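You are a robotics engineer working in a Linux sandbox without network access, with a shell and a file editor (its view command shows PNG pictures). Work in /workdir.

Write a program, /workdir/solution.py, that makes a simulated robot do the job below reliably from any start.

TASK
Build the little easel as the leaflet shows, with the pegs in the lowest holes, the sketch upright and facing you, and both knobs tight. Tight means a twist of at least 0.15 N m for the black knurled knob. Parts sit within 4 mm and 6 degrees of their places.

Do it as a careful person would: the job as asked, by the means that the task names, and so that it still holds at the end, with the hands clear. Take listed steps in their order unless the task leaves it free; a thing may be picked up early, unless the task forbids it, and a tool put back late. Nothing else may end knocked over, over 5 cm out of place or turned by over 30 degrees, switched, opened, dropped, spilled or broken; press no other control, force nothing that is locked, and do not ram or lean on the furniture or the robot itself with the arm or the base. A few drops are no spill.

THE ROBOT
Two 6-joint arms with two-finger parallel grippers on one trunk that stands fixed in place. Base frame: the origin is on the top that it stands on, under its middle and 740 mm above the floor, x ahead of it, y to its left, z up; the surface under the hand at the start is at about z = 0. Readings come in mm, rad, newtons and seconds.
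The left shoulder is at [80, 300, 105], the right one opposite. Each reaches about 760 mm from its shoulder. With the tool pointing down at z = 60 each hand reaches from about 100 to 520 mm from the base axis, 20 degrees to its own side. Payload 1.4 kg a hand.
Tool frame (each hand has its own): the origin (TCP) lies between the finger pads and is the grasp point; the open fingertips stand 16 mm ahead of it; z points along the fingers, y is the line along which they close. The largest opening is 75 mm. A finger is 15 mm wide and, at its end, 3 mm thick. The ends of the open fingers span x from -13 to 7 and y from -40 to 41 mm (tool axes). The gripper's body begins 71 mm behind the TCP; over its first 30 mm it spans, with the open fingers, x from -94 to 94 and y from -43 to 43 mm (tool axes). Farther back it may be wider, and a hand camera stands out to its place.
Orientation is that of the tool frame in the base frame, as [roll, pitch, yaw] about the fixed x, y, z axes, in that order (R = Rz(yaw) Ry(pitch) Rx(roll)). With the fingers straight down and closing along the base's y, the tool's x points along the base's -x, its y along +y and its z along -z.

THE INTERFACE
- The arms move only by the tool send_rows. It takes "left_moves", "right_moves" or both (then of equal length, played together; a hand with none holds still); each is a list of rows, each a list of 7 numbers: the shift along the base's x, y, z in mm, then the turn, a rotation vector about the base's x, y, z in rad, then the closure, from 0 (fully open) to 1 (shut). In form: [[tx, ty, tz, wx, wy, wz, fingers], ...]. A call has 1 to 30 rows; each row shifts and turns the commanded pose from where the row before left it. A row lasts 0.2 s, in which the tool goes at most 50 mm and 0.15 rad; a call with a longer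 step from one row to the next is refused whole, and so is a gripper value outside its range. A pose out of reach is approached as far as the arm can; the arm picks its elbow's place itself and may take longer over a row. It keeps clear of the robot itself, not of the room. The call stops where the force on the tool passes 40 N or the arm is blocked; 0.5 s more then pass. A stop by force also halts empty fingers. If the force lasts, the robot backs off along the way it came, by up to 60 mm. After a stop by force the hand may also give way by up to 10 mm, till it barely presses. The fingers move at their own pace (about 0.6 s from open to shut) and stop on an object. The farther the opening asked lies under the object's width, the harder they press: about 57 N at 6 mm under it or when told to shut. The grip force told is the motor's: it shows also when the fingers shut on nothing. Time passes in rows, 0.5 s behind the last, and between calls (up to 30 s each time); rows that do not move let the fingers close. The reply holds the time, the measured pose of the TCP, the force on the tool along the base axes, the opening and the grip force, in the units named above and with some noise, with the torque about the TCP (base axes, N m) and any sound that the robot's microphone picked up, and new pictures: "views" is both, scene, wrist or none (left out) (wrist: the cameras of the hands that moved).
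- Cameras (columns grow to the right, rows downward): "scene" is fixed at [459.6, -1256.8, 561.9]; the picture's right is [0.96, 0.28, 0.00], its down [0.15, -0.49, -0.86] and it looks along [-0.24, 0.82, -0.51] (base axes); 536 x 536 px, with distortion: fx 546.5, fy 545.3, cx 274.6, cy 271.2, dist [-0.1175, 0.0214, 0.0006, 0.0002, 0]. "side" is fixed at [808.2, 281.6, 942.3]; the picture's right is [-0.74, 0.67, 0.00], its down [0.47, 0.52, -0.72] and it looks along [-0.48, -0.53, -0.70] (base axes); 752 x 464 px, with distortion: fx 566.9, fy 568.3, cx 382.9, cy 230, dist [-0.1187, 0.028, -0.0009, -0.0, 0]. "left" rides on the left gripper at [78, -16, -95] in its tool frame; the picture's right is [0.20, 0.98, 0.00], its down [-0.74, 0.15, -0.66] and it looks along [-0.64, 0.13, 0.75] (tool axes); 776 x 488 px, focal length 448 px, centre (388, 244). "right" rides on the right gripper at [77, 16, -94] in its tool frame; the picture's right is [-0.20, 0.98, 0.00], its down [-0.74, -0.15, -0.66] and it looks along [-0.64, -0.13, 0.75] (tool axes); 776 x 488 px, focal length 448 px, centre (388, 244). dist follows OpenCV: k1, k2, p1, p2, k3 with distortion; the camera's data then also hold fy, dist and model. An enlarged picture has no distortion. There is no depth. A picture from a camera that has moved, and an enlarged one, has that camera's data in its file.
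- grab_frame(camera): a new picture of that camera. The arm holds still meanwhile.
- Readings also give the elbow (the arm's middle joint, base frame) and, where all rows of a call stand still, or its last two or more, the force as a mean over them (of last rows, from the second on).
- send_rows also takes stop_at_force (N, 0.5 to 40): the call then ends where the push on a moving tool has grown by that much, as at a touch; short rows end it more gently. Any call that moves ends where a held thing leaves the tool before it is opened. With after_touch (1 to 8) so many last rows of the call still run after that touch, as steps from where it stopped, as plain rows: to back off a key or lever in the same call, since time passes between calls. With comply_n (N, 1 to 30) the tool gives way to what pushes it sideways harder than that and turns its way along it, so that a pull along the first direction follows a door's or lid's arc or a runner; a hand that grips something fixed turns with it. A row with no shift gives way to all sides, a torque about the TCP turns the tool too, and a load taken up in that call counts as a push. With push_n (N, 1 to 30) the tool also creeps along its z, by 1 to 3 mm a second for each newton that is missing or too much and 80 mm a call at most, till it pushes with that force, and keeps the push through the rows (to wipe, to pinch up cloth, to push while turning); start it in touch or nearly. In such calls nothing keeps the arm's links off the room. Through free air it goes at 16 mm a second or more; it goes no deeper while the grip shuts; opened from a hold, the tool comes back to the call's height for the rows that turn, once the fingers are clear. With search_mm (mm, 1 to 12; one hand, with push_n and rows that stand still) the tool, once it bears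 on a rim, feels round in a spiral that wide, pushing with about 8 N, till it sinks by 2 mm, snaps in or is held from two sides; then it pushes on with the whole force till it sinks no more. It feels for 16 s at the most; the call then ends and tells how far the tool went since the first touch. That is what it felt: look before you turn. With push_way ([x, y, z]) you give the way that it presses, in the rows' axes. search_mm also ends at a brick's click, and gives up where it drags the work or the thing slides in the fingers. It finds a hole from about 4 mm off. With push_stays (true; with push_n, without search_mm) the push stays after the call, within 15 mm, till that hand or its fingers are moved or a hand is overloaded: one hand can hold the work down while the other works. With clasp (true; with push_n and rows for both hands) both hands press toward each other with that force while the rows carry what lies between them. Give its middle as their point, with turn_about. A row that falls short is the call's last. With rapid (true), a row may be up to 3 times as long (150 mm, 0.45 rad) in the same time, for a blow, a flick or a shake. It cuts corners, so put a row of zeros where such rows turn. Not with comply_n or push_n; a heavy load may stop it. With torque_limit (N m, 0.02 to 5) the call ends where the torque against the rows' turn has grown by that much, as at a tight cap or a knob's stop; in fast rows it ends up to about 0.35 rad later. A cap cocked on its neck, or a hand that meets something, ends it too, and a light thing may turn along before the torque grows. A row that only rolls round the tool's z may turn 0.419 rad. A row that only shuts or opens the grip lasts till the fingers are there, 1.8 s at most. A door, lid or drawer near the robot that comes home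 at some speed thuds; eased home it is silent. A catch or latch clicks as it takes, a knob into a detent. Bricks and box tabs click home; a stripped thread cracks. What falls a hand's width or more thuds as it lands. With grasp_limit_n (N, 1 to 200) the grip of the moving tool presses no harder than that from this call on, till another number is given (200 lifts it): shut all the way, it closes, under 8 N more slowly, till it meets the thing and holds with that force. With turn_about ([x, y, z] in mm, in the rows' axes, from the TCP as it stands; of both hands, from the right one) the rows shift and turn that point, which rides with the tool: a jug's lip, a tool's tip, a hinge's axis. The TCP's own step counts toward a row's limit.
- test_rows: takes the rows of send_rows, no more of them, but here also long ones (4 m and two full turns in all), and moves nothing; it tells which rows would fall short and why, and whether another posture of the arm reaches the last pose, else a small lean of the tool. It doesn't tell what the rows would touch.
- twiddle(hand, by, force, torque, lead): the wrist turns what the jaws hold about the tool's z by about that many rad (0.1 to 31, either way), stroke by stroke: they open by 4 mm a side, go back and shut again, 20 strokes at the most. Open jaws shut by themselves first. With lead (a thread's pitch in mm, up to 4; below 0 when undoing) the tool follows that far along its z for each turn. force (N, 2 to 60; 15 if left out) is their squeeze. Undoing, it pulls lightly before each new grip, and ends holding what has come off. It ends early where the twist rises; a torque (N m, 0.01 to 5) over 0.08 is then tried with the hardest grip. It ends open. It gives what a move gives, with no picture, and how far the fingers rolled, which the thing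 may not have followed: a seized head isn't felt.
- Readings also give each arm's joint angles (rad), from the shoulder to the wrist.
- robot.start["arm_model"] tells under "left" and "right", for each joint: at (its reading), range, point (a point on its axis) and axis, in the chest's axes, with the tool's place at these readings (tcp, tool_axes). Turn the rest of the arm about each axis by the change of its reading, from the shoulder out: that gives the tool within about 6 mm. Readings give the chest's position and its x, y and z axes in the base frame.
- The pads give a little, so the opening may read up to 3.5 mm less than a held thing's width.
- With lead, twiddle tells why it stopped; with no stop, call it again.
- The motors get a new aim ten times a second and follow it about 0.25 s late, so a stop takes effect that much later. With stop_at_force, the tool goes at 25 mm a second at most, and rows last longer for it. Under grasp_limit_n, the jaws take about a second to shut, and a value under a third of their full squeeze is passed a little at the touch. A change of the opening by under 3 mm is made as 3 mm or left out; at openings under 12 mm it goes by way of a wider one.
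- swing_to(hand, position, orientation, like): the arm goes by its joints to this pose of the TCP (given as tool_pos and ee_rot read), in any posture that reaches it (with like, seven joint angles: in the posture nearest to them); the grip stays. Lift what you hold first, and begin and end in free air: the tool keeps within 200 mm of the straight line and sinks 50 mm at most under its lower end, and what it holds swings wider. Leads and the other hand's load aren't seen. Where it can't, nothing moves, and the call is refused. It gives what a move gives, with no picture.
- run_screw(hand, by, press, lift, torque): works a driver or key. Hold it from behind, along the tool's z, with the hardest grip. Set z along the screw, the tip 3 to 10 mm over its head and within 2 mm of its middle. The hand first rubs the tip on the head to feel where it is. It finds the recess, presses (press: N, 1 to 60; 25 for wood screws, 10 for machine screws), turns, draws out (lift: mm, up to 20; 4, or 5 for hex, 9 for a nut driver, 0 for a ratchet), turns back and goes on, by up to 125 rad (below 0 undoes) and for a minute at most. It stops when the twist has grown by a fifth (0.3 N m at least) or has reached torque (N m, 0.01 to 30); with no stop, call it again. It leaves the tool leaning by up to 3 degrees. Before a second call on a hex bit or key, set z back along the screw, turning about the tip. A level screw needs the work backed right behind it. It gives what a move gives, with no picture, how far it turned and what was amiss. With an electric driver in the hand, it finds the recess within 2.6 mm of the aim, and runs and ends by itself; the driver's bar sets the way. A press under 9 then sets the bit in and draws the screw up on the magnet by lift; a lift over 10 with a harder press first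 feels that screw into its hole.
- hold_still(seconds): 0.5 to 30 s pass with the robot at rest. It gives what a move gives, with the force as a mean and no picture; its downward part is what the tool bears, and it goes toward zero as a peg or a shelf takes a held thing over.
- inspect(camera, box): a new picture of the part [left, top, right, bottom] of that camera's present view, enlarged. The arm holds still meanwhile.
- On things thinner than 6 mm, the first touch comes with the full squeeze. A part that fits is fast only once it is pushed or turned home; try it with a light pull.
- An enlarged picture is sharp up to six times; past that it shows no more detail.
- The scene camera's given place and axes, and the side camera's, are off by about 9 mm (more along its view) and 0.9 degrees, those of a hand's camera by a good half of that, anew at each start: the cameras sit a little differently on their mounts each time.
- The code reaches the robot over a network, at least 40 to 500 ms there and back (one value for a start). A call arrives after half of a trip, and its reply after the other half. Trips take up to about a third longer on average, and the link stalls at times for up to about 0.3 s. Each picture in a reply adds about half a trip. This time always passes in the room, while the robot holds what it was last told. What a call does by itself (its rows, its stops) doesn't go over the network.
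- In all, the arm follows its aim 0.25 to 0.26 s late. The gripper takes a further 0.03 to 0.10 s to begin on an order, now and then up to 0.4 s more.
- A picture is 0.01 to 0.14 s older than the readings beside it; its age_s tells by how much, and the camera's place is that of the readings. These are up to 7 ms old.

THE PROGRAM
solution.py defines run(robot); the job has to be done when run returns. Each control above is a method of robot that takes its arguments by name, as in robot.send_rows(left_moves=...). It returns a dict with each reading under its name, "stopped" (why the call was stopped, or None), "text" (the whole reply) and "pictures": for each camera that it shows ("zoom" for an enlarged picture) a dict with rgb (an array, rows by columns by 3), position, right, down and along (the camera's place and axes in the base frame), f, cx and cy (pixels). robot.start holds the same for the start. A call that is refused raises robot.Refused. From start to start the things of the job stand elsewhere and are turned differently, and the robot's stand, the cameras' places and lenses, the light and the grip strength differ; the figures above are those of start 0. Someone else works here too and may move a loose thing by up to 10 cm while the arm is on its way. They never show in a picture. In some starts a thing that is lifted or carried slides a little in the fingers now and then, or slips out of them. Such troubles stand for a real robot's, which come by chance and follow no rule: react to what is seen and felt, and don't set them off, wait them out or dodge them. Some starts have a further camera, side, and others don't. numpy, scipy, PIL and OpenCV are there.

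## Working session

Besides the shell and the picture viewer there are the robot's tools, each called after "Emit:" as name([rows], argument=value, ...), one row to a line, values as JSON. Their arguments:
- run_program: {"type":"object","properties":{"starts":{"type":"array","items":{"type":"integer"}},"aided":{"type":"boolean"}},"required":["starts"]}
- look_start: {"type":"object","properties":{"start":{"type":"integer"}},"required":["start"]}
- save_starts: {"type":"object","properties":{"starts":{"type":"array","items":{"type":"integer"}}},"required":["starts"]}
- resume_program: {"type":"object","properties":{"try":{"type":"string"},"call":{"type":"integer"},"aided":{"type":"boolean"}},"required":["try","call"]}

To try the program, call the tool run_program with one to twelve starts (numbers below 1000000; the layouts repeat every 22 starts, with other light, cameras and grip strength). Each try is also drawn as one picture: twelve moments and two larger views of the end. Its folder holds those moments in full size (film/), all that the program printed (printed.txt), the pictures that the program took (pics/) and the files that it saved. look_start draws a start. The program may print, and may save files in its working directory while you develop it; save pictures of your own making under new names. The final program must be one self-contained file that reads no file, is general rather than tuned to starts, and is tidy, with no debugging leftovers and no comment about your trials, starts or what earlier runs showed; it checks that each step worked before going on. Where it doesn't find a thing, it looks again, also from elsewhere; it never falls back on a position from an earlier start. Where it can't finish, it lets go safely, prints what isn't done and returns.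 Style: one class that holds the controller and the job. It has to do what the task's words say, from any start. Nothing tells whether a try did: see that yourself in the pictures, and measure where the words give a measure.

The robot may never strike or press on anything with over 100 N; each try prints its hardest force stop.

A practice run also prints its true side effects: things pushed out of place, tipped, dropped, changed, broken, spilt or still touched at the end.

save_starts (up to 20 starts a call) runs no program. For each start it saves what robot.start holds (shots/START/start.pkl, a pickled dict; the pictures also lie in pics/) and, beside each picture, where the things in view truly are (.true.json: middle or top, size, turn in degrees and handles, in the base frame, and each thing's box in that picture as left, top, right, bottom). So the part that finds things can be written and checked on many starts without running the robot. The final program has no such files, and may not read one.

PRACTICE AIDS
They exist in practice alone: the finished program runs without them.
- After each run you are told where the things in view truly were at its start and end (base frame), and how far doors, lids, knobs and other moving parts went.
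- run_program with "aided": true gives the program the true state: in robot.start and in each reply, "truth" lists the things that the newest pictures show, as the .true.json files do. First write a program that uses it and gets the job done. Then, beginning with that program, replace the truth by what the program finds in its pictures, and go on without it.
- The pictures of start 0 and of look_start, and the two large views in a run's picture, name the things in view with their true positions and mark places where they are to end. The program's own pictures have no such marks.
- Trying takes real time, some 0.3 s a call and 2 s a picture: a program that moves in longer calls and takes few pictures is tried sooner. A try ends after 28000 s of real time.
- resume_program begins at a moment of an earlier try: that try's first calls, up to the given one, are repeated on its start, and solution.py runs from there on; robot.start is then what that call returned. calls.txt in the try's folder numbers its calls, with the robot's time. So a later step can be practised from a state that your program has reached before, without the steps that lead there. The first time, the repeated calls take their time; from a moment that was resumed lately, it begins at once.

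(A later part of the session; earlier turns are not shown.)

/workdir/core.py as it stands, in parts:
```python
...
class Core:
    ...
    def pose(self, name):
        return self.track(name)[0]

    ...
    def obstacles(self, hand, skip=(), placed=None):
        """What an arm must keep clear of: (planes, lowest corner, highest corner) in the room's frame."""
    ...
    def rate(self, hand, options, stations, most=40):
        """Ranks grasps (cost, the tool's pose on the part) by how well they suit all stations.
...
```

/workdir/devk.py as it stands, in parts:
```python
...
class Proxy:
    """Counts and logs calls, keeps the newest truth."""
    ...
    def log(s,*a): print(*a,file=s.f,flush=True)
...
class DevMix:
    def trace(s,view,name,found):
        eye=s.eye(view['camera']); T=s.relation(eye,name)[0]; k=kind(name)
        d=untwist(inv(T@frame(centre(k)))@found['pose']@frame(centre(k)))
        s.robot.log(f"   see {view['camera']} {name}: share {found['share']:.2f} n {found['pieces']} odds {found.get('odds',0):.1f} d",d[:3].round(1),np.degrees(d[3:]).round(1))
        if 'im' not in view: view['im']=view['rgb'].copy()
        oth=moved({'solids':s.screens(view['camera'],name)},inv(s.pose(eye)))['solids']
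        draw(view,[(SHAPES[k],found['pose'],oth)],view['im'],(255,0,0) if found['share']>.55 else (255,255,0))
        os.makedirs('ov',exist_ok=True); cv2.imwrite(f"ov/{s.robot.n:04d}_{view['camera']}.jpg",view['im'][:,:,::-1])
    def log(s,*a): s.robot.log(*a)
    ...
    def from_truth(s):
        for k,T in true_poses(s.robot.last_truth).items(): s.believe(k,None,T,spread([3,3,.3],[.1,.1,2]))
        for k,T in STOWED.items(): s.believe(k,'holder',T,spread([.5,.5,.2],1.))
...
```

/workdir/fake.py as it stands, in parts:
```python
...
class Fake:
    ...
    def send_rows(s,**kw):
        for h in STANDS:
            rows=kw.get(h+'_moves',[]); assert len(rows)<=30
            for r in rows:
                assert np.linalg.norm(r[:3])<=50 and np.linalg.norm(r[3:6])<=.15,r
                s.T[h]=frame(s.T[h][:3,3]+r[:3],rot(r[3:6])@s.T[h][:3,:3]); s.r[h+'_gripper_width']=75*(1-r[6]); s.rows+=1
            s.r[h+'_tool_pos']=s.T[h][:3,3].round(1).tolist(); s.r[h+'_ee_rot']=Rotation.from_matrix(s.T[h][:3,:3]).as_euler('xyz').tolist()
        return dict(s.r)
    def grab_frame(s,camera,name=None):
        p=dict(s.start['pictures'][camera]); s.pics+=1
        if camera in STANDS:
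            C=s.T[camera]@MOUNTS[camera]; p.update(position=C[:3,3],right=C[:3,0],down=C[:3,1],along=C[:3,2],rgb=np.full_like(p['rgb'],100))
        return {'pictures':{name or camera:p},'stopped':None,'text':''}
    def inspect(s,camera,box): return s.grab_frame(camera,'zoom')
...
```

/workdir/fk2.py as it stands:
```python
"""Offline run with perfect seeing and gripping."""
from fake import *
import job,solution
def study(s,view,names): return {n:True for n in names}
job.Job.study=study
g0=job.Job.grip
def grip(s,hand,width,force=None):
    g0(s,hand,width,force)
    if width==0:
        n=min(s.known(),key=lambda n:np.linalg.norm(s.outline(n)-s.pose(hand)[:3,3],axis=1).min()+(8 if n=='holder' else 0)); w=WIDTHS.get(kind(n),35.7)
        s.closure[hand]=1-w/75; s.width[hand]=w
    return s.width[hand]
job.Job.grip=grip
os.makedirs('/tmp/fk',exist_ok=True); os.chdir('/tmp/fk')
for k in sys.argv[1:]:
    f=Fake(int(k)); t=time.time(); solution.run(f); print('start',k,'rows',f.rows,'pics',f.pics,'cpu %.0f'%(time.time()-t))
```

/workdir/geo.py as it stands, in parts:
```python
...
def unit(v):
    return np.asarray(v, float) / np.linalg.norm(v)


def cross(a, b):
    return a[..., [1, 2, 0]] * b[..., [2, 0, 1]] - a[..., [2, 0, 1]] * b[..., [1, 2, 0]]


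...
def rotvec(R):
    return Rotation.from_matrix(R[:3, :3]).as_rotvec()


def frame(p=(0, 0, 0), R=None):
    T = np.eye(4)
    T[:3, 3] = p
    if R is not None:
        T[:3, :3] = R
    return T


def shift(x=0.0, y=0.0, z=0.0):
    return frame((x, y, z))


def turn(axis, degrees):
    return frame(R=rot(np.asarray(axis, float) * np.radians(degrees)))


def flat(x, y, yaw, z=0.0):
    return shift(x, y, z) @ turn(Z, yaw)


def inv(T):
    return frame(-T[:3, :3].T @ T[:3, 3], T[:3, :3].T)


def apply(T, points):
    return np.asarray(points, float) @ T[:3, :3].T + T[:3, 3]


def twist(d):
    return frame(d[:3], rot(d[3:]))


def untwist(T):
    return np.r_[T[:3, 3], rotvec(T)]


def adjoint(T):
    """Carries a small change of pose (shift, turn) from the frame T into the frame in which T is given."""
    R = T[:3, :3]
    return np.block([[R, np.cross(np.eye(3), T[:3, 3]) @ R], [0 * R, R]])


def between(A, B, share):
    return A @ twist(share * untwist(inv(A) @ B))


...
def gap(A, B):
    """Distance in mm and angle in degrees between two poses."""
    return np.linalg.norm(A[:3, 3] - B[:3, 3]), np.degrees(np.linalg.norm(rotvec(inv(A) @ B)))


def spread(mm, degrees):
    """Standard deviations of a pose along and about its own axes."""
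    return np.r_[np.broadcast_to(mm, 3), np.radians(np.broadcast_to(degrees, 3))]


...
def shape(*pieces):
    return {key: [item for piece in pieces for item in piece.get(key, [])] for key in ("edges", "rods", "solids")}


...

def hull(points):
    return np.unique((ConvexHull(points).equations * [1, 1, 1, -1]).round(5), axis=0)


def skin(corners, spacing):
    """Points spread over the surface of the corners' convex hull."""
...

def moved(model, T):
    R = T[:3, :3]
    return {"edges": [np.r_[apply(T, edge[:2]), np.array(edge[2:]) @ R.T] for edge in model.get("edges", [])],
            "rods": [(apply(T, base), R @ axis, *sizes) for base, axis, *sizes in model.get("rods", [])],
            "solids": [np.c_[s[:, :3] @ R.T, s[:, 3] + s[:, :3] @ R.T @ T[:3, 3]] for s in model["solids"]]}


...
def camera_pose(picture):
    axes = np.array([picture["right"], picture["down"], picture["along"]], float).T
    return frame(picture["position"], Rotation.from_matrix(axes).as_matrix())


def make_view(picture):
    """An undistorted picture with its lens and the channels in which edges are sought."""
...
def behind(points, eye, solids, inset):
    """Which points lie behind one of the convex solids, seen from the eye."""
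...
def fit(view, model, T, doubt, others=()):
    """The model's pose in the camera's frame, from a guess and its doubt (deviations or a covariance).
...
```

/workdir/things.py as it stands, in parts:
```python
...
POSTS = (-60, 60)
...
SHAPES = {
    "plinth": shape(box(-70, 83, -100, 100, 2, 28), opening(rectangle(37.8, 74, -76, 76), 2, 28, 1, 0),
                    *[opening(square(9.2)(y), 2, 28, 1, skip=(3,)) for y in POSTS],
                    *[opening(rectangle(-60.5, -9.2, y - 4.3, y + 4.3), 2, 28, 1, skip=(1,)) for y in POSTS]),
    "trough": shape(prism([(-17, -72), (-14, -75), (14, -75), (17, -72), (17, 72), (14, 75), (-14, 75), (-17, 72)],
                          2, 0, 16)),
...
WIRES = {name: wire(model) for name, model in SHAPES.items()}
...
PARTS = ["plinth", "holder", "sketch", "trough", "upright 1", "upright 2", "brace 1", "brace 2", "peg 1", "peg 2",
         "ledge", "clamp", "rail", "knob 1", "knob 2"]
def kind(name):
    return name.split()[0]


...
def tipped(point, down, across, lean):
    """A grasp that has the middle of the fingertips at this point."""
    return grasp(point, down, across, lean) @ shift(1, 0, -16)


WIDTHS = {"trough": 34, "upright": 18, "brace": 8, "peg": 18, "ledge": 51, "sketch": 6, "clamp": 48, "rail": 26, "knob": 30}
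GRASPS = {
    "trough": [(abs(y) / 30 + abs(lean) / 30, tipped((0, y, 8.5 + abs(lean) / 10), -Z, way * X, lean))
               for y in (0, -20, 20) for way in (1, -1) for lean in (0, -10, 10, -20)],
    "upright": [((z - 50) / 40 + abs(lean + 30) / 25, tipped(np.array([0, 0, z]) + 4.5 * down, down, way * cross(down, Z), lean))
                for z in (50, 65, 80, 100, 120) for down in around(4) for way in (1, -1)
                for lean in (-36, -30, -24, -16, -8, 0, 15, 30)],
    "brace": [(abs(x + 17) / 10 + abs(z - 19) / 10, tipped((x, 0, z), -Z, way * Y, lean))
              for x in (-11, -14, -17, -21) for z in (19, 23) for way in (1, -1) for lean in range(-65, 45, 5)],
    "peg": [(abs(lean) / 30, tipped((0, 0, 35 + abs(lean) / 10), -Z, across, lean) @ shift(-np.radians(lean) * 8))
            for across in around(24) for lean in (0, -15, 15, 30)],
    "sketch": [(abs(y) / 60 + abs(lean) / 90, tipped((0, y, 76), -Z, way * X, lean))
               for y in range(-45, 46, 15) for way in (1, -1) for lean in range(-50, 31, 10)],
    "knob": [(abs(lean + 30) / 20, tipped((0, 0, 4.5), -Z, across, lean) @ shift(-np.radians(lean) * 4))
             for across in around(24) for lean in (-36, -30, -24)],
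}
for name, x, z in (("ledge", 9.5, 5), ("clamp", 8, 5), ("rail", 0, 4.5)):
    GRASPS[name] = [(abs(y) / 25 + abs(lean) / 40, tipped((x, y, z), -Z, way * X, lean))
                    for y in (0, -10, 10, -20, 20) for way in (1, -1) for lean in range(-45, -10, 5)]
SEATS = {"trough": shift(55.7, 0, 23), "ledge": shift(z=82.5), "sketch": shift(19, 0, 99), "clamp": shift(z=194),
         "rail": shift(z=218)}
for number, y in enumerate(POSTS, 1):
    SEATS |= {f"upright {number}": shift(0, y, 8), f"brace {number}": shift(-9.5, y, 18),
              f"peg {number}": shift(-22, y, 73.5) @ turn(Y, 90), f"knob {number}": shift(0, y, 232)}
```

```bash
cd /workdir; python3 - <<'EOF'
s=open('things.py').read()
a=s.index('WIDTHS = ')
s=s[:a]+'''WIDTHS = {"trough": 34, "upright": 18, "brace": 8, "peg": 18, "ledge": 51, "sketch": 6, "clamp": 48, "rail": 26, "knob": 30}
WAYS = (1, -1)
GRASPS = {
    "trough": [(abs(y) / 30 + abs(lean) / 30, tipped((0, y, 9.5 + abs(lean) / 10), -Z, way * X, lean))
               for y in (0, -20, 20) for way in WAYS for lean in (0, -10, 10, -20)],
    "upright": [((z - 50) / 40 + abs(lean + 30) / 25, tipped(z * Z + 4.5 * down, down, way * cross(down, Z), lean))
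                for z in (50, 65, 80, 100) for down in around(4) for way in WAYS for lean in (-36, -30, -24, -16, -8, 0)],
    "brace": [(abs(x + 17) / 10 + abs(z - 19) / 10, tipped((x, 0, z), -Z, way * Y, lean))
              for x in (-13, -17, -21) for z in (19, 23) for way in WAYS for lean in range(-56, 30, 4)],
    "peg": [(abs(lean) / 60, tipped((0, 0, 37), -Z, across, lean) @ shift(-np.radians(lean) * 3, 0, abs(lean) / 10))
            for across in around(24) for lean in (-45, -40, -35, -25, -15, 0, 15, 25, 35, 40, 45)],
    "sketch": [(abs(y) / 60 + abs(lean) / 90, tipped((0, y, 76), -Z, way * X, lean))
               for y in range(-45, 46, 15) for way in WAYS for lean in range(-50, 31, 10)],
    "knob": [(abs(lean + 30) / 20, tipped((0, 0, 4.5), -Z, across, lean) @ shift(-np.radians(lean) * 4))
             for across in around(24) for lean in (-42, -36, -30, -24)],
}
for name, x in (("ledge", 9.5), ("clamp", 8), ("rail", 0)):
    GRASPS[name] = [(abs(y) / 25 + abs(lean) / 40, tipped((x, y, 5), -Z, way * X, lean))
                    for y in (0, -10, 10, -20, 20) for way in WAYS for lean in range(-45, 15, 5)]
GRASPS["ledge"] += [(y / 20 - 3, tipped((9.5, way * y, z), -Z, way * X, lean))
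                    for y in (76, 80, 84) for z in (7, 10) for way in WAYS for lean in (-44, -47, -50)]
SEATS = {"trough": shift(55.7, 0, 23), "ledge": shift(z=78.5), "sketch": shift(19, 0, 95), "clamp": shift(z=190),
         "rail": shift(z=214)}
for number, y in enumerate(POSTS, 1):
    SEATS |= {f"upright {number}": shift(0, y, 4), f"brace {number}": shift(-9.5, y, 18),
              f"peg {number}": shift(-22, y, 69.5) @ turn(Y, 90), f"knob {number}": shift(0, y, 228)}
'''
open('things.py','w').write(s)
EOF
cat > t14.py <<'EOF'
from fake import *
class B(DevMix,Core): pass
os.makedirs('/tmp/fk',exist_ok=True); os.chdir('/tmp/fk')
f=Fake(int(sys.argv[1])); b=B(Proxy(f)); b.from_truth()
ORDER=['trough','upright 1','upright 2','brace 1','brace 2','peg 1','peg 2','ledge','sketch','clamp','rail','knob 1','knob 2']
h='right'
pick={}
for i,n in enumerate(ORDER):
    T=b.pose(n); k=kind(n); ob=b.obstacles(h,ORDER[:i+1]+['left','plinth']); w=WIDTHS[k]
    o=[(c,G) for c,G in GRASPS[k] if (T@G)[2,2]<-.3 and abs((T@G)[2,1])<.3]
    pick[n]=b.rate(h,o,[(T,w+14,ob),(shift(z=45)@T,w,ob)],1000); print(n,len(pick[n]),end='; ')
print()
def test(E):
    out=[]
    for i,n in enumerate(ORDER):
        if n=='trough': continue
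        k=kind(n); placed={'plinth':E}|{m:E@SEATS[m] for m in ORDER[:i]}
        ob=b.obstacles(h,[n,'left','right'],placed); w=WIDTHS[k]; opts=GRASPS[k] if k in('brace','ledge','clamp') else pick[n]
        if k=='peg': opts=[(c,turn(Z,a)@G) for c,G in {round(G[2,2],3)*np.sign(G[2,0]):(c,G) for c,G in opts[::-1]}.values() for a in range(0,360,15)]
        if k=='knob': opts=GRASPS[k]
        up={'upright':35,'brace':25,'ledge':170,'sketch':22,'clamp':58,'rail':36,'knob':22}.get(k); best=[]
        for a in (0,180) if k in('upright','rail') else (0,):
            S=E@SEATS[n]@turn(Z,a)
            st=[(shift(z=up)@S if up else S@shift(z=45),w,ob),(S,w+8,ob)]
            best+=b.rate(h,opts,st,20)[:1]
        best.sort(key=lambda x:x[0])
        out.append(n[:2]+n[-1]+':'+('%3.1f'%best[0][0] if best else ' - '))
    return ' '.join(out)
for r in(270,310,350,390):
  for az in(-15,0,15):
    for rel in(-50,-62,-74,-86):
        E=flat(60+r*np.cos(np.radians(az)),-300+r*np.sin(np.radians(az)),az+rel); print(r,az,rel,test(E),flush=True)
EOF
time timeout 550 python3 t14.py 0
```

```text
trough 24; upright 1 20; upright 2 20; brace 1 85; brace 2 83; peg 1 77; peg 2 70; ledge 61; sketch 42; clamp 42; rail 24; knob 1 14; knob 2 14; 
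270 -15 -50 up1:3.6 up2:3.6 br1:1.0 br2:1.0 pe1: -  pe2: -  lee: -  skh:1.4 clp:2.0 ral:5.7 kn1:2.8 kn2:1.5
270 -15 -62 up1:3.6 up2:3.6 br1:1.0 br2:1.0 pe1: -  pe2: -  lee: -  skh:1.4 clp:1.4 ral:4.9 kn1:2.0 kn2:1.1
270 -15 -74 up1:4.3 up2:4.2 br1:2.2 br2:1.2 pe1: -  pe2: -  lee:1.3 skh:1.4 clp:1.4 ral:4.5 kn1:1.6 kn2:1.1
270 -15 -86 up1: -  up2: -  br1: -  br2: -  pe1:4.4 pe2:4.4 lee:1.3 skh:1.3 clp:1.3 ral:4.4 kn1:1.4 kn2:1.1
270 0 -50 up1:3.6 up2:3.6 br1:1.0 br2:1.0 pe1: -  pe2: -  lee: -  skh:1.4 clp:2.0 ral:5.7 kn1:2.8 kn2:1.5
270 0 -62 up1:3.6 up2:3.6 br1:1.0 br2:1.0 pe1: -  pe2: -  lee: -  skh:1.4 clp:1.4 ral:4.9 kn1:2.0 kn2:1.1
270 0 -74 up1:4.3 up2:4.2 br1:2.2 br2:1.2 pe1: -  pe2: -  lee:1.3 skh:1.4 clp:1.4 ral:4.5 kn1:1.6 kn2:1.1
270 0 -86 up1: -  up2: -  br1: -  br2: -  pe1:4.4 pe2:4.4 lee:1.3 skh:1.3 clp:1.3 ral:4.4 kn1:1.4 kn2:1.1
270 15 -50 up1:3.6 up2:4.5 br1:1.0 br2:1.0 pe1: -  pe2: -  lee: -  skh:1.4 clp:2.0 ral:5.7 kn1:2.8 kn2:1.5
270 15 -62 up1:4.3 up2:4.3 br1:1.0 br2:1.0 pe1: -  pe2: -  lee: -  skh:1.4 clp:1.4 ral:4.9 kn1:2.0 kn2:1.1
270 15 -74 up1: -  up2:5.2 br1: -  br2:1.2 pe1: -  pe2: -  lee:1.3 skh:1.4 clp:1.4 ral:4.5 kn1:1.6 kn2:1.1
270 15 -86 up1: -  up2: -  br1: -  br2: -  pe1:4.4 pe2:4.4 lee:1.3 skh:1.3 clp:1.3 ral:4.4 kn1:1.4 kn2:1.1
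310 -15 -50 up1:3.7 up2:3.6 br1:1.0 br2:1.0 pe1: -  pe2: -  lee: -  skh:1.4 clp:1.6 ral:5.5 kn1:2.1 kn2:1.5
310 -15 -62 up1:3.6 up2:3.6 br1:1.0 br2:1.0 pe1: -  pe2: -  lee:1.4 skh:1.4 clp:1.4 ral:4.7 kn1:1.7 kn2:1.1
310 -15 -74 up1:3.8 up2:4.1 br1:1.3 br2:1.0 pe1: -  pe2: -  lee:1.3 skh:1.4 clp:1.3 ral:4.4 kn1:1.3 kn2:1.1
310 -15 -86 up1: -  up2: -  br1: -  br2: -  pe1:4.4 pe2:4.7 lee:1.3 skh:1.2 clp:1.3 ral:4.2 kn1:1.1 kn2:1.1
310 0 -50 up1:3.7 up2:3.6 br1:1.0 br2:1.0 pe1: -  pe2: -  lee: -  skh:1.4 clp:1.6 ral:5.5 kn1:2.1 kn2:1.5
310 0 -62 up1:3.7 up2:3.6 br1:1.0 br2:1.0 pe1: -  pe2: -  lee:1.4 skh:1.4 clp:1.4 ral:4.7 kn1:1.7 kn2:1.1
310 0 -74 up1:3.8 up2:4.1 br1:1.3 br2:1.0 pe1: -  pe2: -  lee:1.3 skh:1.4 clp:1.3 ral:4.4 kn1:1.3 kn2:1.1
310 0 -86 up1: -  up2: -  br1: -  br2: -  pe1:4.4 pe2:4.7 lee:1.3 skh:1.2 clp:1.3 ral:4.2 kn1:1.1 kn2:1.1
310 15 -50 up1:3.7 up2:3.8 br1:1.0 br2:1.0 pe1: -  pe2: -  lee: -  skh:1.4 clp:1.6 ral:5.5 kn1:2.1 kn2:1.5
310 15 -62 up1:4.4 up2:3.6 br1:1.0 br2:1.0 pe1: -  pe2: -  lee:1.4 skh:1.4 clp:1.4 ral:4.7 kn1:1.7 kn2:1.1
310 15 -74 up1:4.9 up2:4.1 br1:1.3 br2:1.0 pe1: -  pe2: -  lee:1.3 skh:1.4 clp:1.3 ral:4.4 kn1:1.3 kn2:1.1
310 15 -86 up1: -  up2: -  br1: -  br2: -  pe1:4.4 pe2:4.7 lee:1.3 skh:1.2 clp:1.3 ral:4.2 kn1:1.1 kn2:1.1
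350 -15 -50 up1: -  up2:4.2 br1:1.0 br2:1.0 pe1: -  pe2: -  lee:2.0 skh:1.4 clp:1.6 ral:5.4 kn1:1.9 kn2:1.5
350 -15 -62 up1:3.6 up2:3.6 br1:1.0 br2:1.0 pe1: -  pe2: -  lee:1.3 skh:1.4 clp:1.4 ral:4.7 kn1:1.4 kn2:1.1
350 -15 -74 up1:3.8 up2:4.1 br1:1.0 br2:1.0 pe1: -  pe2: -  lee:1.3 skh:1.4 clp:1.3 ral:4.4 kn1:1.1 kn2:1.1
350 -15 -86 up1: -  up2: -  br1: -  br2: -  pe1:4.4 pe2: -  lee:1.3 skh:1.4 clp:1.3 ral:4.2 kn1:1.1 kn2:1.1
350 0 -50 up1: -  up2:4.2 br1:1.0 br2:1.0 pe1: -  pe2: -  lee:2.0 skh:1.4 clp:1.6 ral:5.4 kn1:1.9 kn2:1.5
350 0 -62 up1:3.6 up2:3.6 br1:1.0 br2:1.0 pe1: -  pe2: -  lee:1.3 skh:1.4 clp:1.4 ral:4.7 kn1:1.4 kn2:1.1
350 0 -74 up1:3.8 up2:4.1 br1:1.0 br2:1.0 pe1: -  pe2: -  lee:1.3 skh:1.4 clp:1.3 ral:4.4 kn1:1.1 kn2:1.1
350 0 -86 up1: -  up2: -  br1: -  br2: -  pe1:4.4 pe2: -  lee:1.3 skh:1.4 clp:1.3 ral:4.2 kn1:1.1 kn2:1.1
350 15 -50 up1: -  up2:4.2 br1:1.0 br2:1.0 pe1: -  pe2: -  lee:2.0 skh:1.4 clp:1.6 ral:5.4 kn1:1.9 kn2:1.5
350 15 -62 up1:3.8 up2:3.6 br1:1.0 br2:1.0 pe1: -  pe2: -  lee:1.3 skh:1.4 clp:1.4 ral:4.7 kn1:1.4 kn2:1.1
350 15 -74 up1:3.8 up2:4.1 br1:1.0 br2:1.0 pe1: -  pe2: -  lee:1.3 skh:1.4 clp:1.3 ral:4.4 kn1:1.1 kn2:1.1
350 15 -86 up1: -  up2: -  br1: -  br2: -  pe1:4.4 pe2: -  lee:1.3 skh:1.4 clp:1.3 ral:4.2 kn1:1.1 kn2:1.1
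390 -15 -50 up1: -  up2:4.9 br1:1.0 br2:1.0 pe1: -  pe2: -  lee:1.5 skh:1.5 clp:1.6 ral:5.7 kn1:1.9 kn2:1.5
390 -15 -62 up1:3.6 up2:3.6 br1:1.0 br2:1.0 pe1: -  pe2: -  lee:1.3 skh:1.4 clp:1.4 ral:4.8 kn1:1.4 kn2:1.5
390 -15 -74 up1:3.6 up2:4.4 br1:1.0 br2:1.3 pe1: -  pe2: -  lee:1.3 skh:1.4 clp:1.3 ral:4.4 kn1:1.1 kn2:1.2
390 -15 -86 up1: -  up2: -  br1: -  br2: -  pe1:4.6 pe2: -  lee:1.3 skh:1.4 clp:1.3 ral:4.4 kn1:1.1 kn2:1.1
390 0 -50 up1: -  up2:4.9 br1:1.0 br2:1.0 pe1: -  pe2: -  lee:1.5 skh:1.5 clp:1.6 ral:5.7 kn1:1.9 kn2:1.5
390 0 -62 up1:3.6 up2:3.6 br1:1.0 br2:1.0 pe1: -  pe2: -  lee:1.3 skh:1.4 clp:1.4 ral:4.8 kn1:1.4 kn2:1.5
390 0 -74 up1:3.6 up2:4.4 br1:1.0 br2:1.3 pe1: -  pe2: -  lee:1.3 skh:1.4 clp:1.3 ral:4.4 kn1:1.1 kn2:1.2
390 0 -86 up1: -  up2: -  br1: -  br2: -  pe1:4.6 pe2: -  lee:1.3 skh:1.4 clp:1.3 ral:4.4 kn1:1.1 kn2:1.1
390 15 -50 up1: -  up2:4.9 br1:1.0 br2:1.0 pe1: -  pe2: -  lee:1.5 skh:1.5 clp:1.6 ral:5.7 kn1:1.9 kn2:1.5
390 15 -62 up1:3.6 up2:3.6 br1:1.0 br2:1.0 pe1: -  pe2: -  lee:1.3 skh:1.4 clp:1.4 ral:4.8 kn1:1.4 kn2:1.5
390 15 -74 up1:3.6 up2:4.4 br1:1.0 br2:1.3 pe1: -  pe2: -  lee:1.3 skh:1.4 clp:1.3 ral:4.4 kn1:1.1 kn2:1.2
390 15 -86 up1: -  up2: -  br1: -  br2: -  pe1:4.6 pe2: -  lee:1.3 skh:1.4 clp:1.3 ral:4.4 kn1:1.1 kn2:1.1
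real	0m9.402s
user	0m8.944s
sys	0m0.244s
```

```bash
cd /workdir; mkdir -p old; cp arm.py things.py core.py job.py devk.py fake.py fk2.py old/; mv t[0-9].py t1[0-3].py parts.py kin.py dev.py geo_old.py drv_drag.py *.pkl old/ 2>/dev/null
cat > arm.py <<'EOF'
from geo import *

# ---------------------------------------------------------------- the right arm, which does the whole job

STAND = np.array([60.0, -300.0, 0.0])
LINKS = np.array([[0, 0, 0], [20, 0, 105], [0, 0, 264], [-60, 0, 245], [0, 0, 73.9], [0, 0, 0]])
AXES = [2, 1, 1, 1, 0, 2]
REACH = np.array([44, 0, 167.0])
LIMITS = np.array([[-2.0, -1.536, 0.45, -1.536, -1.536, -2.059], [2.0, 2.059, 3.054, 1.536, 1.536, 2.059]])
FLEX = np.radians([0, 0.04, 0.06, 0.55, 0.4, 0.4])
PLAY = np.radians([0.25, 0.22, 0.25, 0.3, 0.3, 0.35])
MOUNT = twist([77.8, 16.1, -95.3, -0.5154, -0.6321, 1.6896])


def spin(axis, angles):
    """Turns about x, y or z (0, 1, 2) by an array of angles in rad."""
    T = np.tile(np.eye(4), np.shape(angles) + (1, 1))
    i, j = (axis + 1) % 3, (axis + 2) % 3
    T[..., i, i] = T[..., j, j] = np.cos(angles)
    T[..., j, i] = np.sin(angles)
    T[..., i, j] = -np.sin(angles)
    return T


def chain(q):
    """The frames of the six links and of the tool, for one or many sets of joint angles."""
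    T, frames = frame(STAND), []
    for i, (link, axis) in enumerate(zip(LINKS, AXES)):
        T = T @ frame(link) @ spin(axis, q[..., i])
        frames.append(T)
    return np.stack(frames + [T @ frame(REACH)], axis=-3)


def joints(T):
    """The joint angles for one or many poses of the tool; a pose out of reach gives a straight elbow."""
    wrist = T[..., :3, 3] - T[..., :3, :3] @ REACH - STAND
    pan = np.arctan2(wrist[..., 1], wrist[..., 0])
    R = spin(2, -pan) @ T
    pitch = np.arctan2(R[..., 0, 2], R[..., 2, 2]) % (2 * np.pi)
    out = np.hypot(wrist[..., 0], wrist[..., 1]) - LINKS[1, 0] - LINKS[4, 2] * np.sin(pitch)
    up = wrist[..., 2] - LINKS[1, 2] - LINKS[4, 2] * np.cos(pitch)
    upper, fore = np.linalg.norm(LINKS[2:4], axis=1)
    bend = np.arccos(np.clip((out ** 2 + up ** 2 - upper ** 2 - fore ** 2) / (2 * upper * fore), -1, 1))
    shoulder = np.arctan2(out, up) - np.arctan2(fore * np.sin(bend), upper + fore * np.cos(bend))
    elbow = bend - np.arctan2(LINKS[3, 0], LINKS[3, 2])
    return np.stack([pan, shoulder, elbow, pitch - shoulder - elbow, -np.arcsin(np.clip(R[..., 1, 2], -1, 1)),
                     np.arctan2(R[..., 1, 0], R[..., 1, 1])], axis=-1)


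def burden(q):
    """The torque in N m that the arm's own weight puts on each joint, roughly."""
    F = chain(q)
    at = F[:, :3, 3]
    masses = [((at[1] + at[2]) / 2, 1.2, 2), ((at[2] + at[3]) / 2, 0.9, 3), ((at[3] + at[4]) / 2, 0.45, 4),
              (apply(F[5], [0, 0, 36]), 0.35, 5), (apply(F[6], [-38, 0, -85]), 0.7, 6)]
    axes = F[np.arange(6), :3, AXES]
    return sum(np.where(np.arange(6) < count, (cross(place - at[:6], -Z) * axes).sum(1), 0) * kg * 0.00981
               for place, kg, count in masses)


def arm_pieces():
    """Convex pieces of the arm: the link that carries each, the way it goes as the fingers open, planes, points."""
    tip = np.r_[corners(-7, 4.5, 0, 3.3, 16, 16), corners(-31, 5, 0, 8, -11, -11)]
    root = np.r_[corners(-31, 5, 0, 8, -11, -11), corners(-62, 5, 1, 22, -45, -45), corners(-93, 5, 3, 22, -55, -71)]
    camera = apply(MOUNT, corners(-12, 12, -12, 12, -27, -1))
    stalk = np.r_[corners(-12, -12, -7, 7, -116, -101), apply(MOUNT, corners(-7, 7, -7, 7, -21, -7))]
    pieces = [(6, 0, camera, 10), (6, 0, stalk, 11), (6, 0, corners(-94, 10, -43, 43, -101, -71), 14),
              (6, 0, corners(-77, -11, -33, 33, -200, -101), 22), (3, 0, corners(-76, 34, -36, 36, -36, 106), 24),
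              (2, 0, corners(-85, -5, -32, 32, 0, 235), 30), (1, 0, corners(-38, 38, -42, 42, 0, 305), 38)]
    pieces += [(6, side, part * [1, side, 1], pitch) for part, pitch in ((tip, 6), (root, 11)) for side in (1, -1)]
    return [(link, side, hull(part), skin(np.unique(part, axis=0), pitch)) for link, side, part, pitch in pieces]


def finger_outline(width):
    """The outline of the two fingers as the hand's camera sees it, in the tool's frame."""
    edges = []
    for side in (1, -1):
        points = [[4.5, 0, 16], [-6.8, 0, 16], [-52.7, 2.6, -35], [4.5, 3.3, 16], [4.7, 8, -11.3], [5, 21.9, -45]]
        tip, heel, slope, outer, kink, root = (points + Y * width / 2) * [1, side, 1]
        edges += [(heel, slope, X, X, side * Y), (outer, kink, X, X, -side * Y), (kink, root, X, X, -side * Y),
                  (tip, outer, X, X, -Z)]
    return shape({"edges": edges})


ARM = arm_pieces()
ROBOT = [corners(-50, 50, -50, 50, 0, 900), corners(0, 500, 250, 350, 0, 450)]
EOF
python3 - <<'EOF'
s=open('geo.py').read()
s=s.replace('''def hull(points):''','''def corners(x0, x1, y0, y1, z0, z1):
    return np.array([[x, y, z] for x in (x0, x1) for y in (y0, y1) for z in (z0, z1)], float)


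def hull(points):''')
s=s.replace('''def flat(x, y, yaw, z=0.0):
    return shift(x, y, z) @ turn(Z, yaw)
''','''def flat(x, y, yaw):
    return shift(x, y) @ turn(Z, yaw)


def about(point, T):
    """The motion T, made about this point instead of the origin."""
    return frame(point) @ T @ frame(-np.array(point, float))
''')
s=s.replace('''def moved(model, T):
    R = T[:3, :3]
    return {"edges": [np.r_[apply(T, edge[:2]), np.array(edge[2:]) @ R.T] for edge in model.get("edges", [])],
            "rods": [(apply(T, base), R @ axis, *sizes) for base, axis, *sizes in model.get("rods", [])],
            "solids": [np.c_[s[:, :3] @ R.T, s[:, 3] + s[:, :3] @ R.T @ T[:3, 3]] for s in model["solids"]]}
''','''def moved(solids, T):
    return [np.c_[s[:, :3] @ T[:3, :3].T, s[:, 3] + s[:, :3] @ T[:3, :3].T @ T[:3, 3]] for s in solids]
''')
open('geo.py','w').write(s)
EOF
cat > core.py <<'EOF'
from scipy.sparse.csgraph import dijkstra
from things import *


class Setback(Exception):
    """A step did not go as it should."""


class Core:
    def __init__(self, robot):
        self.robot = robot
        self.random = np.random.default_rng(1)
        self.closure = 0.0
        self.note(robot.start)
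        self.aim = self.reading
        names = PARTS + ["scene", "side", "right", "zero", "flex", "play"]
        self.slot = {name: slice(6 * i, 6 * i + 6) for i, name in enumerate(names)}
        self.cover = np.zeros((6 * len(names),) * 2)
        self.parent, self.local = {"hand": None}, {}
        pictures = robot.start["pictures"]
        self.mount = inv(self.reading) @ camera_pose(pictures["right"])
        self.believe("zero", None, np.zeros(6), np.radians([1.5] * 3 + [2.2] * 3))
        self.believe("flex", None, FLEX.copy(), np.radians([0.01, 0.06, 0.08, 0.25, 0.25, 0.3]))
        self.believe("play", None, np.zeros(6), PLAY)
        self.believe("right", "hand", self.mount, spread(5, 0.6))
        self.lens = {name: {key: value for key, value in picture.items() if key != "rgb"} | {"size": picture["rgb"].shape}
                     for name, picture in pictures.items()}
        self.fixed = [name for name in ("scene", "side") if name in pictures]
        for name in self.fixed:
            self.believe(name, None, camera_pose(pictures[name]), spread([8, 8, 14], 0.9))
        self.walls = list(ROBOT)

    # ------------------------------------------------------------ what is where
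    # One Kalman filter holds the arm's errors, the cameras' places and every part's pose on its parent.

    def note(self, reply):
        self.reading = frame(reply["right_tool_pos"], Rotation.from_euler("xyz", reply["right_ee_rot"]).as_matrix())
        self.width = max(reply["right_gripper_width"], 0.0)
        return reply

    def believe(self, name, parent, value, doubt):
        """Starts an estimate afresh."""
        slot = self.slot[name]
        self.parent[name], self.local[name] = parent, value
        self.cover[slot, :] = self.cover[:, slot] = 0
        self.cover[slot, slot] = np.diag(doubt ** 2)

    def loosen(self, name, doubt, axes=np.eye(4)):
        """Adds doubt to a pose, along and about the axes of a frame that is given in the thing's own."""
        A = adjoint(axes) * doubt
        self.cover[self.slot[name], self.slot[name]] += A @ A.T

    def bend(self, q):
        """By how much the joints truly stand beyond their readings."""
        return self.local["zero"] + self.local["play"] + self.local["flex"] * burden(q)

    def angles(self):
        q = joints(self.reading)
        return q + self.bend(q)

    def track(self, name):
        """A thing's pose in the room, and how it changes with the filter's state."""
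        T, J = np.eye(4), np.zeros((6, len(self.cover)))
        if name is None:
            return T, J
        if name == "hand":
            q = self.angles()
            F = chain(q)
            near = inv(F[6]) @ F[:6]
            axes = near[np.arange(6), :3, AXES]
            J[:, self.slot["zero"]] = J[:, self.slot["play"]] = np.c_[cross(near[:, :3, 3], axes), axes].T
            J[:, self.slot["flex"]] = J[:, self.slot["zero"]] * burden(q)
            return F[6], J
        T, J = self.track(self.parent[name])
        J = adjoint(inv(self.local[name])) @ J
        J[:, self.slot[name]] += np.eye(6)
        return T @ self.local[name], J

    def pose(self, name):
        return self.track(name)[0]

    def relation(self, base, name):
        (A, JA), (B, JB) = self.track(base), self.track(name)
        T = inv(A) @ B
        return T, JB - adjoint(inv(T)) @ JA

    def attach(self, name, parent, alike=np.eye(4)):
        """From now on the thing rides with this parent; alike turns its axes in a way that its shape does not show."""
        A = np.eye(len(self.cover))
        T, J = self.relation(parent, name)
        self.parent[name], self.local[name], A[self.slot[name]] = parent, T @ alike, adjoint(inv(alike)) @ J
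        self.cover = A @ self.cover @ A.T

    def absorb(self, base, name, pose, info, pull=np.zeros(6)):
        """Takes in a measured pose of one thing seen from another."""
        applied = np.zeros(len(self.cover))
        for _ in range(3):
            T, H = self.relation(base, name)
            gain = self.cover @ H.T @ np.linalg.inv(np.eye(6) + info @ H @ self.cover @ H.T)
            step = gain @ (info @ (untwist(inv(T) @ pose) + H @ applied) + pull) - applied
            applied += step
            for key, value in self.local.items():
                change = step[self.slot[key]]
                self.local[key] = value + change if value.ndim == 1 else value @ twist(change)
        self.cover = self.cover - gain @ info @ H @ self.cover
        self.cover = (self.cover + self.cover.T) / 2

    def shake(self, before):
        """After a move, the joints' small play no longer is what it was."""
        turned = np.degrees(np.abs(joints(before) - joints(self.reading)))
        keep = np.exp(-np.minimum(turned, 0.5) / 3 - turned / 20)
        slot = self.slot["play"]
        self.local["play"] = keep * self.local["play"]
        self.cover[slot, :] *= keep[:, None]
        self.cover[:, slot] *= keep
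        self.cover[slot, slot] += np.diag((1 - keep ** 2) * PLAY ** 2)

    def known(self):
        return [name for name in PARTS if name in self.local]

    def rides(self, name, carrier):
        return name is not None and (name == carrier or self.rides(self.parent[name], carrier))

    def load(self, carrier="hand"):
        return [name for name in self.known() if self.rides(name, carrier)]

    def outline(self, name):
        return apply(self.pose(name), WIRES[kind(name)])

    # ------------------------------------------------------------ seeing

    def screens(self, camera, name):
        """The solids that may hide a thing from a camera, in the camera's frame."""
        F, eye = chain(self.angles()), inv(self.pose(camera))
        bodies = [(SHAPES[kind(n)]["solids"], self.pose(n)) for n in self.known() if n != name]
        bodies += [([planes], F[link] @ shift(y=side * self.width / 2)) for link, side, planes, _ in ARM[2 * (camera == "right"):]]
        return [planes for solids, T in bodies for planes in moved(solids, eye @ T)]

    def picture(self, camera, points=None):
        """A view from that camera, enlarged round these points of the room where that shows more."""
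        lens = self.lens[camera]
        size = np.array(lens["size"][1::-1], float)
        zoom = 1.0
        if points is not None:
            seen = apply(inv(self.pose(camera)), points)
            ray = (seen[:, :2] / np.maximum(seen[:, 2:], 1)).clip(-1, 1)
            ray *= 1 + (lens["dist"][0] if lens.get("dist") is not None else 0) * (ray ** 2).sum(1, keepdims=True)
            uv = (ray * lens["f"] + [lens["cx"], lens["cy"]]).clip(0, size)
            zoom = min(6.0, (size / (np.ptp(uv, axis=0) + 0.05 * lens["f"])).min(), seen[:, 2].mean() / lens["f"] / 0.2)
        if zoom < 1.3:
            picture = self.robot.grab_frame(camera=camera)["pictures"][camera]
        else:
            half = size / zoom / 2
            middle = np.clip((uv.min(0) + uv.max(0)) / 2, half, size - half)
            window = [int(round(value)) for value in np.r_[middle - half, middle + half]]
            picture = self.robot.inspect(camera=camera, box=window)["pictures"]["zoom"]
        view = make_view(picture) | {"camera": camera}
        if camera == "right":
            self.reading = view["pose"] @ inv(self.mount)
        return view

    def match(self, view, name, model=None):
        """Fits a thing to a view from where it is believed to be."""
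        T, H = self.relation(view["camera"], name)
        cover = 1.5 * H @ self.cover @ H.T + np.diag(spread(0.2, 0.06) ** 2)
        return fit(view, model or SHAPES[kind(name)], T, cover, [] if model else self.screens(view["camera"], name))

    def accept(self, view, name, found):
        soften = np.linalg.inv(np.eye(6) + found["info"] @ np.diag(spread(0.15, 0.1) ** 2))
        self.absorb(view["camera"], name, found["pose"], soften @ found["info"], soften @ found["pull"])

    def study(self, view, names):
        """Refines the named things from a view. Gives for each True (seen), False (missed) or None (hidden)."""
        verdict = {}
        for name in names:
            found = self.match(view, name)
            self.trace(view, name, found)
            verdict[name] = None if found["pieces"] < 10 else bool(found["share"] > 0.55 and found["odds"] < 5)
            if verdict[name]:
                self.accept(view, name, found)
        return verdict

    def look(self, names, camera="right", points=None):
        return self.study(self.picture(camera, points), names)

    def see_fingers(self, view):
        found = self.match(view, "hand", finger_outline(self.width))
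        if found["share"] > 0.7:
            self.accept(view, "hand", found)

    # ------------------------------------------------------------ keeping clear

    def obstacles(self, skip=(), placed=None):
        """What the arm must keep clear of: (solids, lowest corner, highest corner) in the room's frame."""
        poses = {name: self.pose(name) for name in self.known() if not self.rides(name, "hand")} | (placed or {})
        bodies = [(moved(SHAPES[kind(name)]["solids"], T), apply(T, WIRES[kind(name)]))
                  for name, T in poses.items() if name not in skip]
        bodies += [([hull(points)], points) for points in self.walls]
        return [(solids, points.min(0), points.max(0)) for solids, points in bodies]

    def slack(self, q):
        """How far in degrees the joints, and their readings, are from the nearest limit."""
        zero = self.local["zero"]
        return np.degrees(np.minimum(q - LIMITS[0] - zero.clip(0), LIMITS[1] - q + zero.clip(None, 0)).min(-1))

    def clearance(self, q, obstacles, width, carried=np.zeros((0, 3)), far=40.0):
        """For each set of joint angles, how near the arm and what it carries come to anything, in mm."""
        F = chain(np.atleast_2d(q))
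        clouds = [(link, points + Y * side * width / 2) for link, side, _, points in ARM] + [(6, carried)]
        cloud = np.concatenate([points @ F[:, link, :3, :3].transpose(0, 2, 1) + F[:, link, None, :3, 3]
                                for link, points in clouds], axis=1)
        room = np.minimum(cloud[..., 2], far)
        x, y, z = np.ascontiguousarray(cloud.reshape(-1, 3).T)
        for solids, low, high in obstacles:
            near = np.flatnonzero(np.abs(y - (low[1] + high[1]) / 2) < (high[1] - low[1]) / 2 + far)
            for values, i in ((z, 2), (x, 0)):
                near = near[np.abs(values[near] - (low[i] + high[i]) / 2) < (high[i] - low[i]) / 2 + far]
            for planes in solids if len(near) else ():
                distance = (planes[:, :3] @ cloud.reshape(-1, 3)[near].T - planes[:, 3:]).max(0)
                room.flat[near] = np.minimum(room.flat[near], distance)
        return room.min(1)

    def strain(self, poses, obstacles=None, width=0.0, cost=0.0):
        """A cost for each row of tool poses, which grows near joint limits and obstacles; inf where one is impossible."""
        q = joints(poses)
        free = self.slack(q).min(-1)
        cost = cost + np.where(free > 2.5, 0.12 * np.clip(14 - free, 0, None), np.inf)
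        if obstacles is not None:
            room = np.full(len(cost), 12.0)
            for angles, opening in zip(q.transpose(1, 0, 2), np.broadcast_to(width, q.shape[1])):
                index = np.flatnonzero(np.isfinite(cost) & (room > 1.5))
                for part in np.array_split(index, len(index) // 60 + 1) if len(index) else ():
                    room[part] = np.minimum(room[part], self.clearance(angles[part], obstacles, opening, far=12.0))
            cost = cost + np.where(room > 1.5, 5 / room.clip(1), np.inf)
        return cost

    def carried(self):
        return np.concatenate([np.zeros((0, 3))] + [apply(self.relation("hand", name)[0], WIRES[kind(name)])
                                                    for name in self.load()])

    def route(self, goal, margin):
        """Joint angles that lead to the goal's and keep clear of everything."""
        obstacles, carried = self.obstacles(), self.carried()
        width = max(self.width, 75 * (1 - self.closure))
        ends = np.array([self.angles(), goal])
        room = self.clearance(ends, obstacles, width, carried)
        lever = np.array([420, 400, 330, 230, 180, 110])

        def spare(q):
            away = np.linalg.norm((q[:, None] - ends) * lever, axis=2)
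            needed = np.minimum(margin, (np.minimum(room - 1.5, 0.75 * room) + 0.12 * away).min(1))
            return self.clearance(q, obstacles, width, carried) - needed

        def free(a, b):
            q = np.linspace(a, b, int(np.linalg.norm((b - a) * lever) / 16) + 2)
            return all(spare(part).min() >= 0 for part in (q[2::4], q[1::2], q[::4]) if len(part))

        if free(*ends):
            return ends
        T = chain(ends)[:, 6]
        raised = [joints(shift(z=up) @ T[end] @ shift(z=-back))
                  for end in (0, 1) for up, back in ((25, 0), (0, 25), (50, 0), (0, 55), (35, 35), (90, 0), (0, 100))]
        for wander in (0.2, 0.4, 0.6):
            nodes = ends[0] + np.outer(self.random.uniform(-0.2, 1.2, 200).clip(0, 1), ends[1] - ends[0])
            nodes += wander * (self.random.normal(size=nodes.shape) * [0.5, 0.7, 0.7, 1, 0.7, 1] - [0, 0.7, 0.3, 0.7, 0, 0])
            nodes = np.r_[raised, nodes]
            nodes = nodes[self.slack(nodes) > 3]
            nodes = np.r_[ends, nodes[spare(nodes) > 2]]
            cost = np.linalg.norm((nodes[:, None] - nodes) * lever, axis=2) + 40
            cost[0, 1] = cost[1, 0] = np.inf
            passed = set()
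            for _ in range(120):
                length, before = dijkstra(cost, directed=False, indices=1, return_predecessors=True)
                if not np.isfinite(length[0]):
                    break
                path = [0]
                while path[-1] != 1:
                    path.append(before[path[-1]])
                for a, b in zip(path, path[1:]):
                    if (a, b) not in passed and not free(nodes[a], nodes[b]):
                        cost[a, b] = cost[b, a] = np.inf
                        break
                    passed.add((a, b))
                else:
                    return nodes[path]
        raise Setback("the arm finds no free way")

    def viewpoint(self, points, distance=220.0, toward=Z, scatter=0.45, skip=()):
        """A pose of the tool from which its camera sees these points well, from about that direction."""
        count, middle = 2500, (points.min(0) + points.max(0)) / 2
        back = unit(toward) + scatter * self.random.normal(size=(count, 3))
        back /= np.linalg.norm(back, axis=1)[:, None]
        right = cross(self.random.normal(size=(count, 3)), back)
        right /= np.linalg.norm(right, axis=1)[:, None]
        C = np.tile(np.eye(4), (count, 1, 1))
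        stretch = self.random.uniform(0.85, 1.5, count)
        C[:, :3] = np.stack([right, cross(right, back), -back, middle + back * distance * stretch[:, None]], axis=2)
        C = C @ turn(X, -9)
        q = joints(C @ inv(self.local["right"]))
        cost = (np.abs(q - self.angles()) @ [1.5, 1, 1, 0.7, 0.7, 0.5] * 0.12 + 2.5 * (1 - back @ unit(toward))
                + 0.8 * np.abs(np.log(stretch)) + np.where(self.slack(q) > 6, 0, np.inf))
        best = np.argsort(cost)[:60]
        best = best[np.isfinite(cost[best])]
        if len(best):
            best = best[self.clearance(q[best], self.obstacles(), self.width, self.carried()) > 35][:20]
        if not len(best):
            raise Setback("the hand finds no place to look from")
        screens = [planes for solids, _, _ in self.obstacles(skip) for planes in solids]
        hidden = [behind(points[::len(points) // 60 + 1], C[i, :3, 3], screens, 1.0).mean() for i in best]
        return chain(q[best[np.argmin(cost[best] + 2 * np.array(hidden))]])[6]

    # ------------------------------------------------------------ moving
    # self.aim is what the tool's pose would read if nothing held the arm back.

    def as_read(self, T):
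        """What the tool's pose reads when it truly is this one."""
        q = joints(T)
        return chain(q - self.bend(q))[6]

    def send(self, poses, pace, rest=2, **options):
        """Moves the aim through these poses, by no more than the pace in mm a row."""
        rows, before = [], self.reading
        for pose in poses:
            step = np.r_[pose[:3, 3] - self.aim[:3, 3], rotvec(pose @ inv(self.aim))]
            count = int(max(np.linalg.norm(step[:3]) / pace, np.linalg.norm(step[3:]) / min(0.14, pace / 150))) + 1
            rows += [[*map(float, step / count), self.closure]] * count
            self.aim = pose
        rows += [[0.0] * 6 + [self.closure]] * rest
        for first in range(0, len(rows), 30):
            reply = self.note(self.robot.send_rows(right_moves=rows[first:first + 30], **options))
            if reply["stopped"]:
                self.aim = self.reading
                break
        self.shake(before)
        return reply

    def travel(self, T, margin=22.0):
        """Goes to a pose by a free way."""
        nodes = self.route(joints(T), margin)
        pace, poses = 30 if self.load() else 42, []
        for a, b in zip(nodes, nodes[1:]):
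            F = chain(np.linspace(a, b, 12))[:, 6]
            mm, degrees = np.sum([gap(A, B) for A, B in zip(F, F[1:])], axis=0)
            ease = np.linspace(0, 1, int(max(mm, degrees * 6) / pace * 1.15) + 3)[1:]
            poses += [self.as_read(chain(a + (b - a) * (s - np.sin(2 * np.pi * s) / 25))[6]) for s in ease]
        self.aim = self.reading
        stopped = self.send(poses, 48)["stopped"]
        if stopped:
            raise Setback(f"the arm was stopped on its way: {stopped}")

    def follow(self, poses, pace=15.0, **options):
        """Aims through these poses, whatever the tool may touch."""
        return self.send([self.as_read(T) for T in poses], pace, **options)

    def go(self, T, pace=15.0):
        """Goes straight to a pose from where the tool hangs free."""
        self.aim = self.reading
        self.follow([T], pace)

    def settle(self, T, within, tries=2, point=(0, 0, 0)):
        """Corrects till a point of the tool is where it would be in this pose."""
        for _ in range(tries):
            now = self.pose("hand")
            if np.linalg.norm(apply(now, point) - apply(T, point)) < within and gap(now, T)[1] < within:
                break
            self.go(between(now, T, 0.75))
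        self.aim = self.reading

    def relax(self):
        """Takes the aim back to where the tool is held, so that it does not spring away when it lets go."""
        if gap(self.aim, self.reading)[0] > 1.5:
            self.send([self.reading], 8, rest=0)

    def spread_to(self, width):
        """Sets the opening in mm that the fingers take during the next move."""
        self.closure = float(np.clip(1 - width / 75, 0, 1))

    def grip(self, width, force=200):
        """Opens or shuts to a width in mm, with no more than a force in N."""
        self.spread_to(width)
        self.send([], 1, rest=1, grasp_limit_n=force)
        return self.width
EOF
```

```text
(no output)
```

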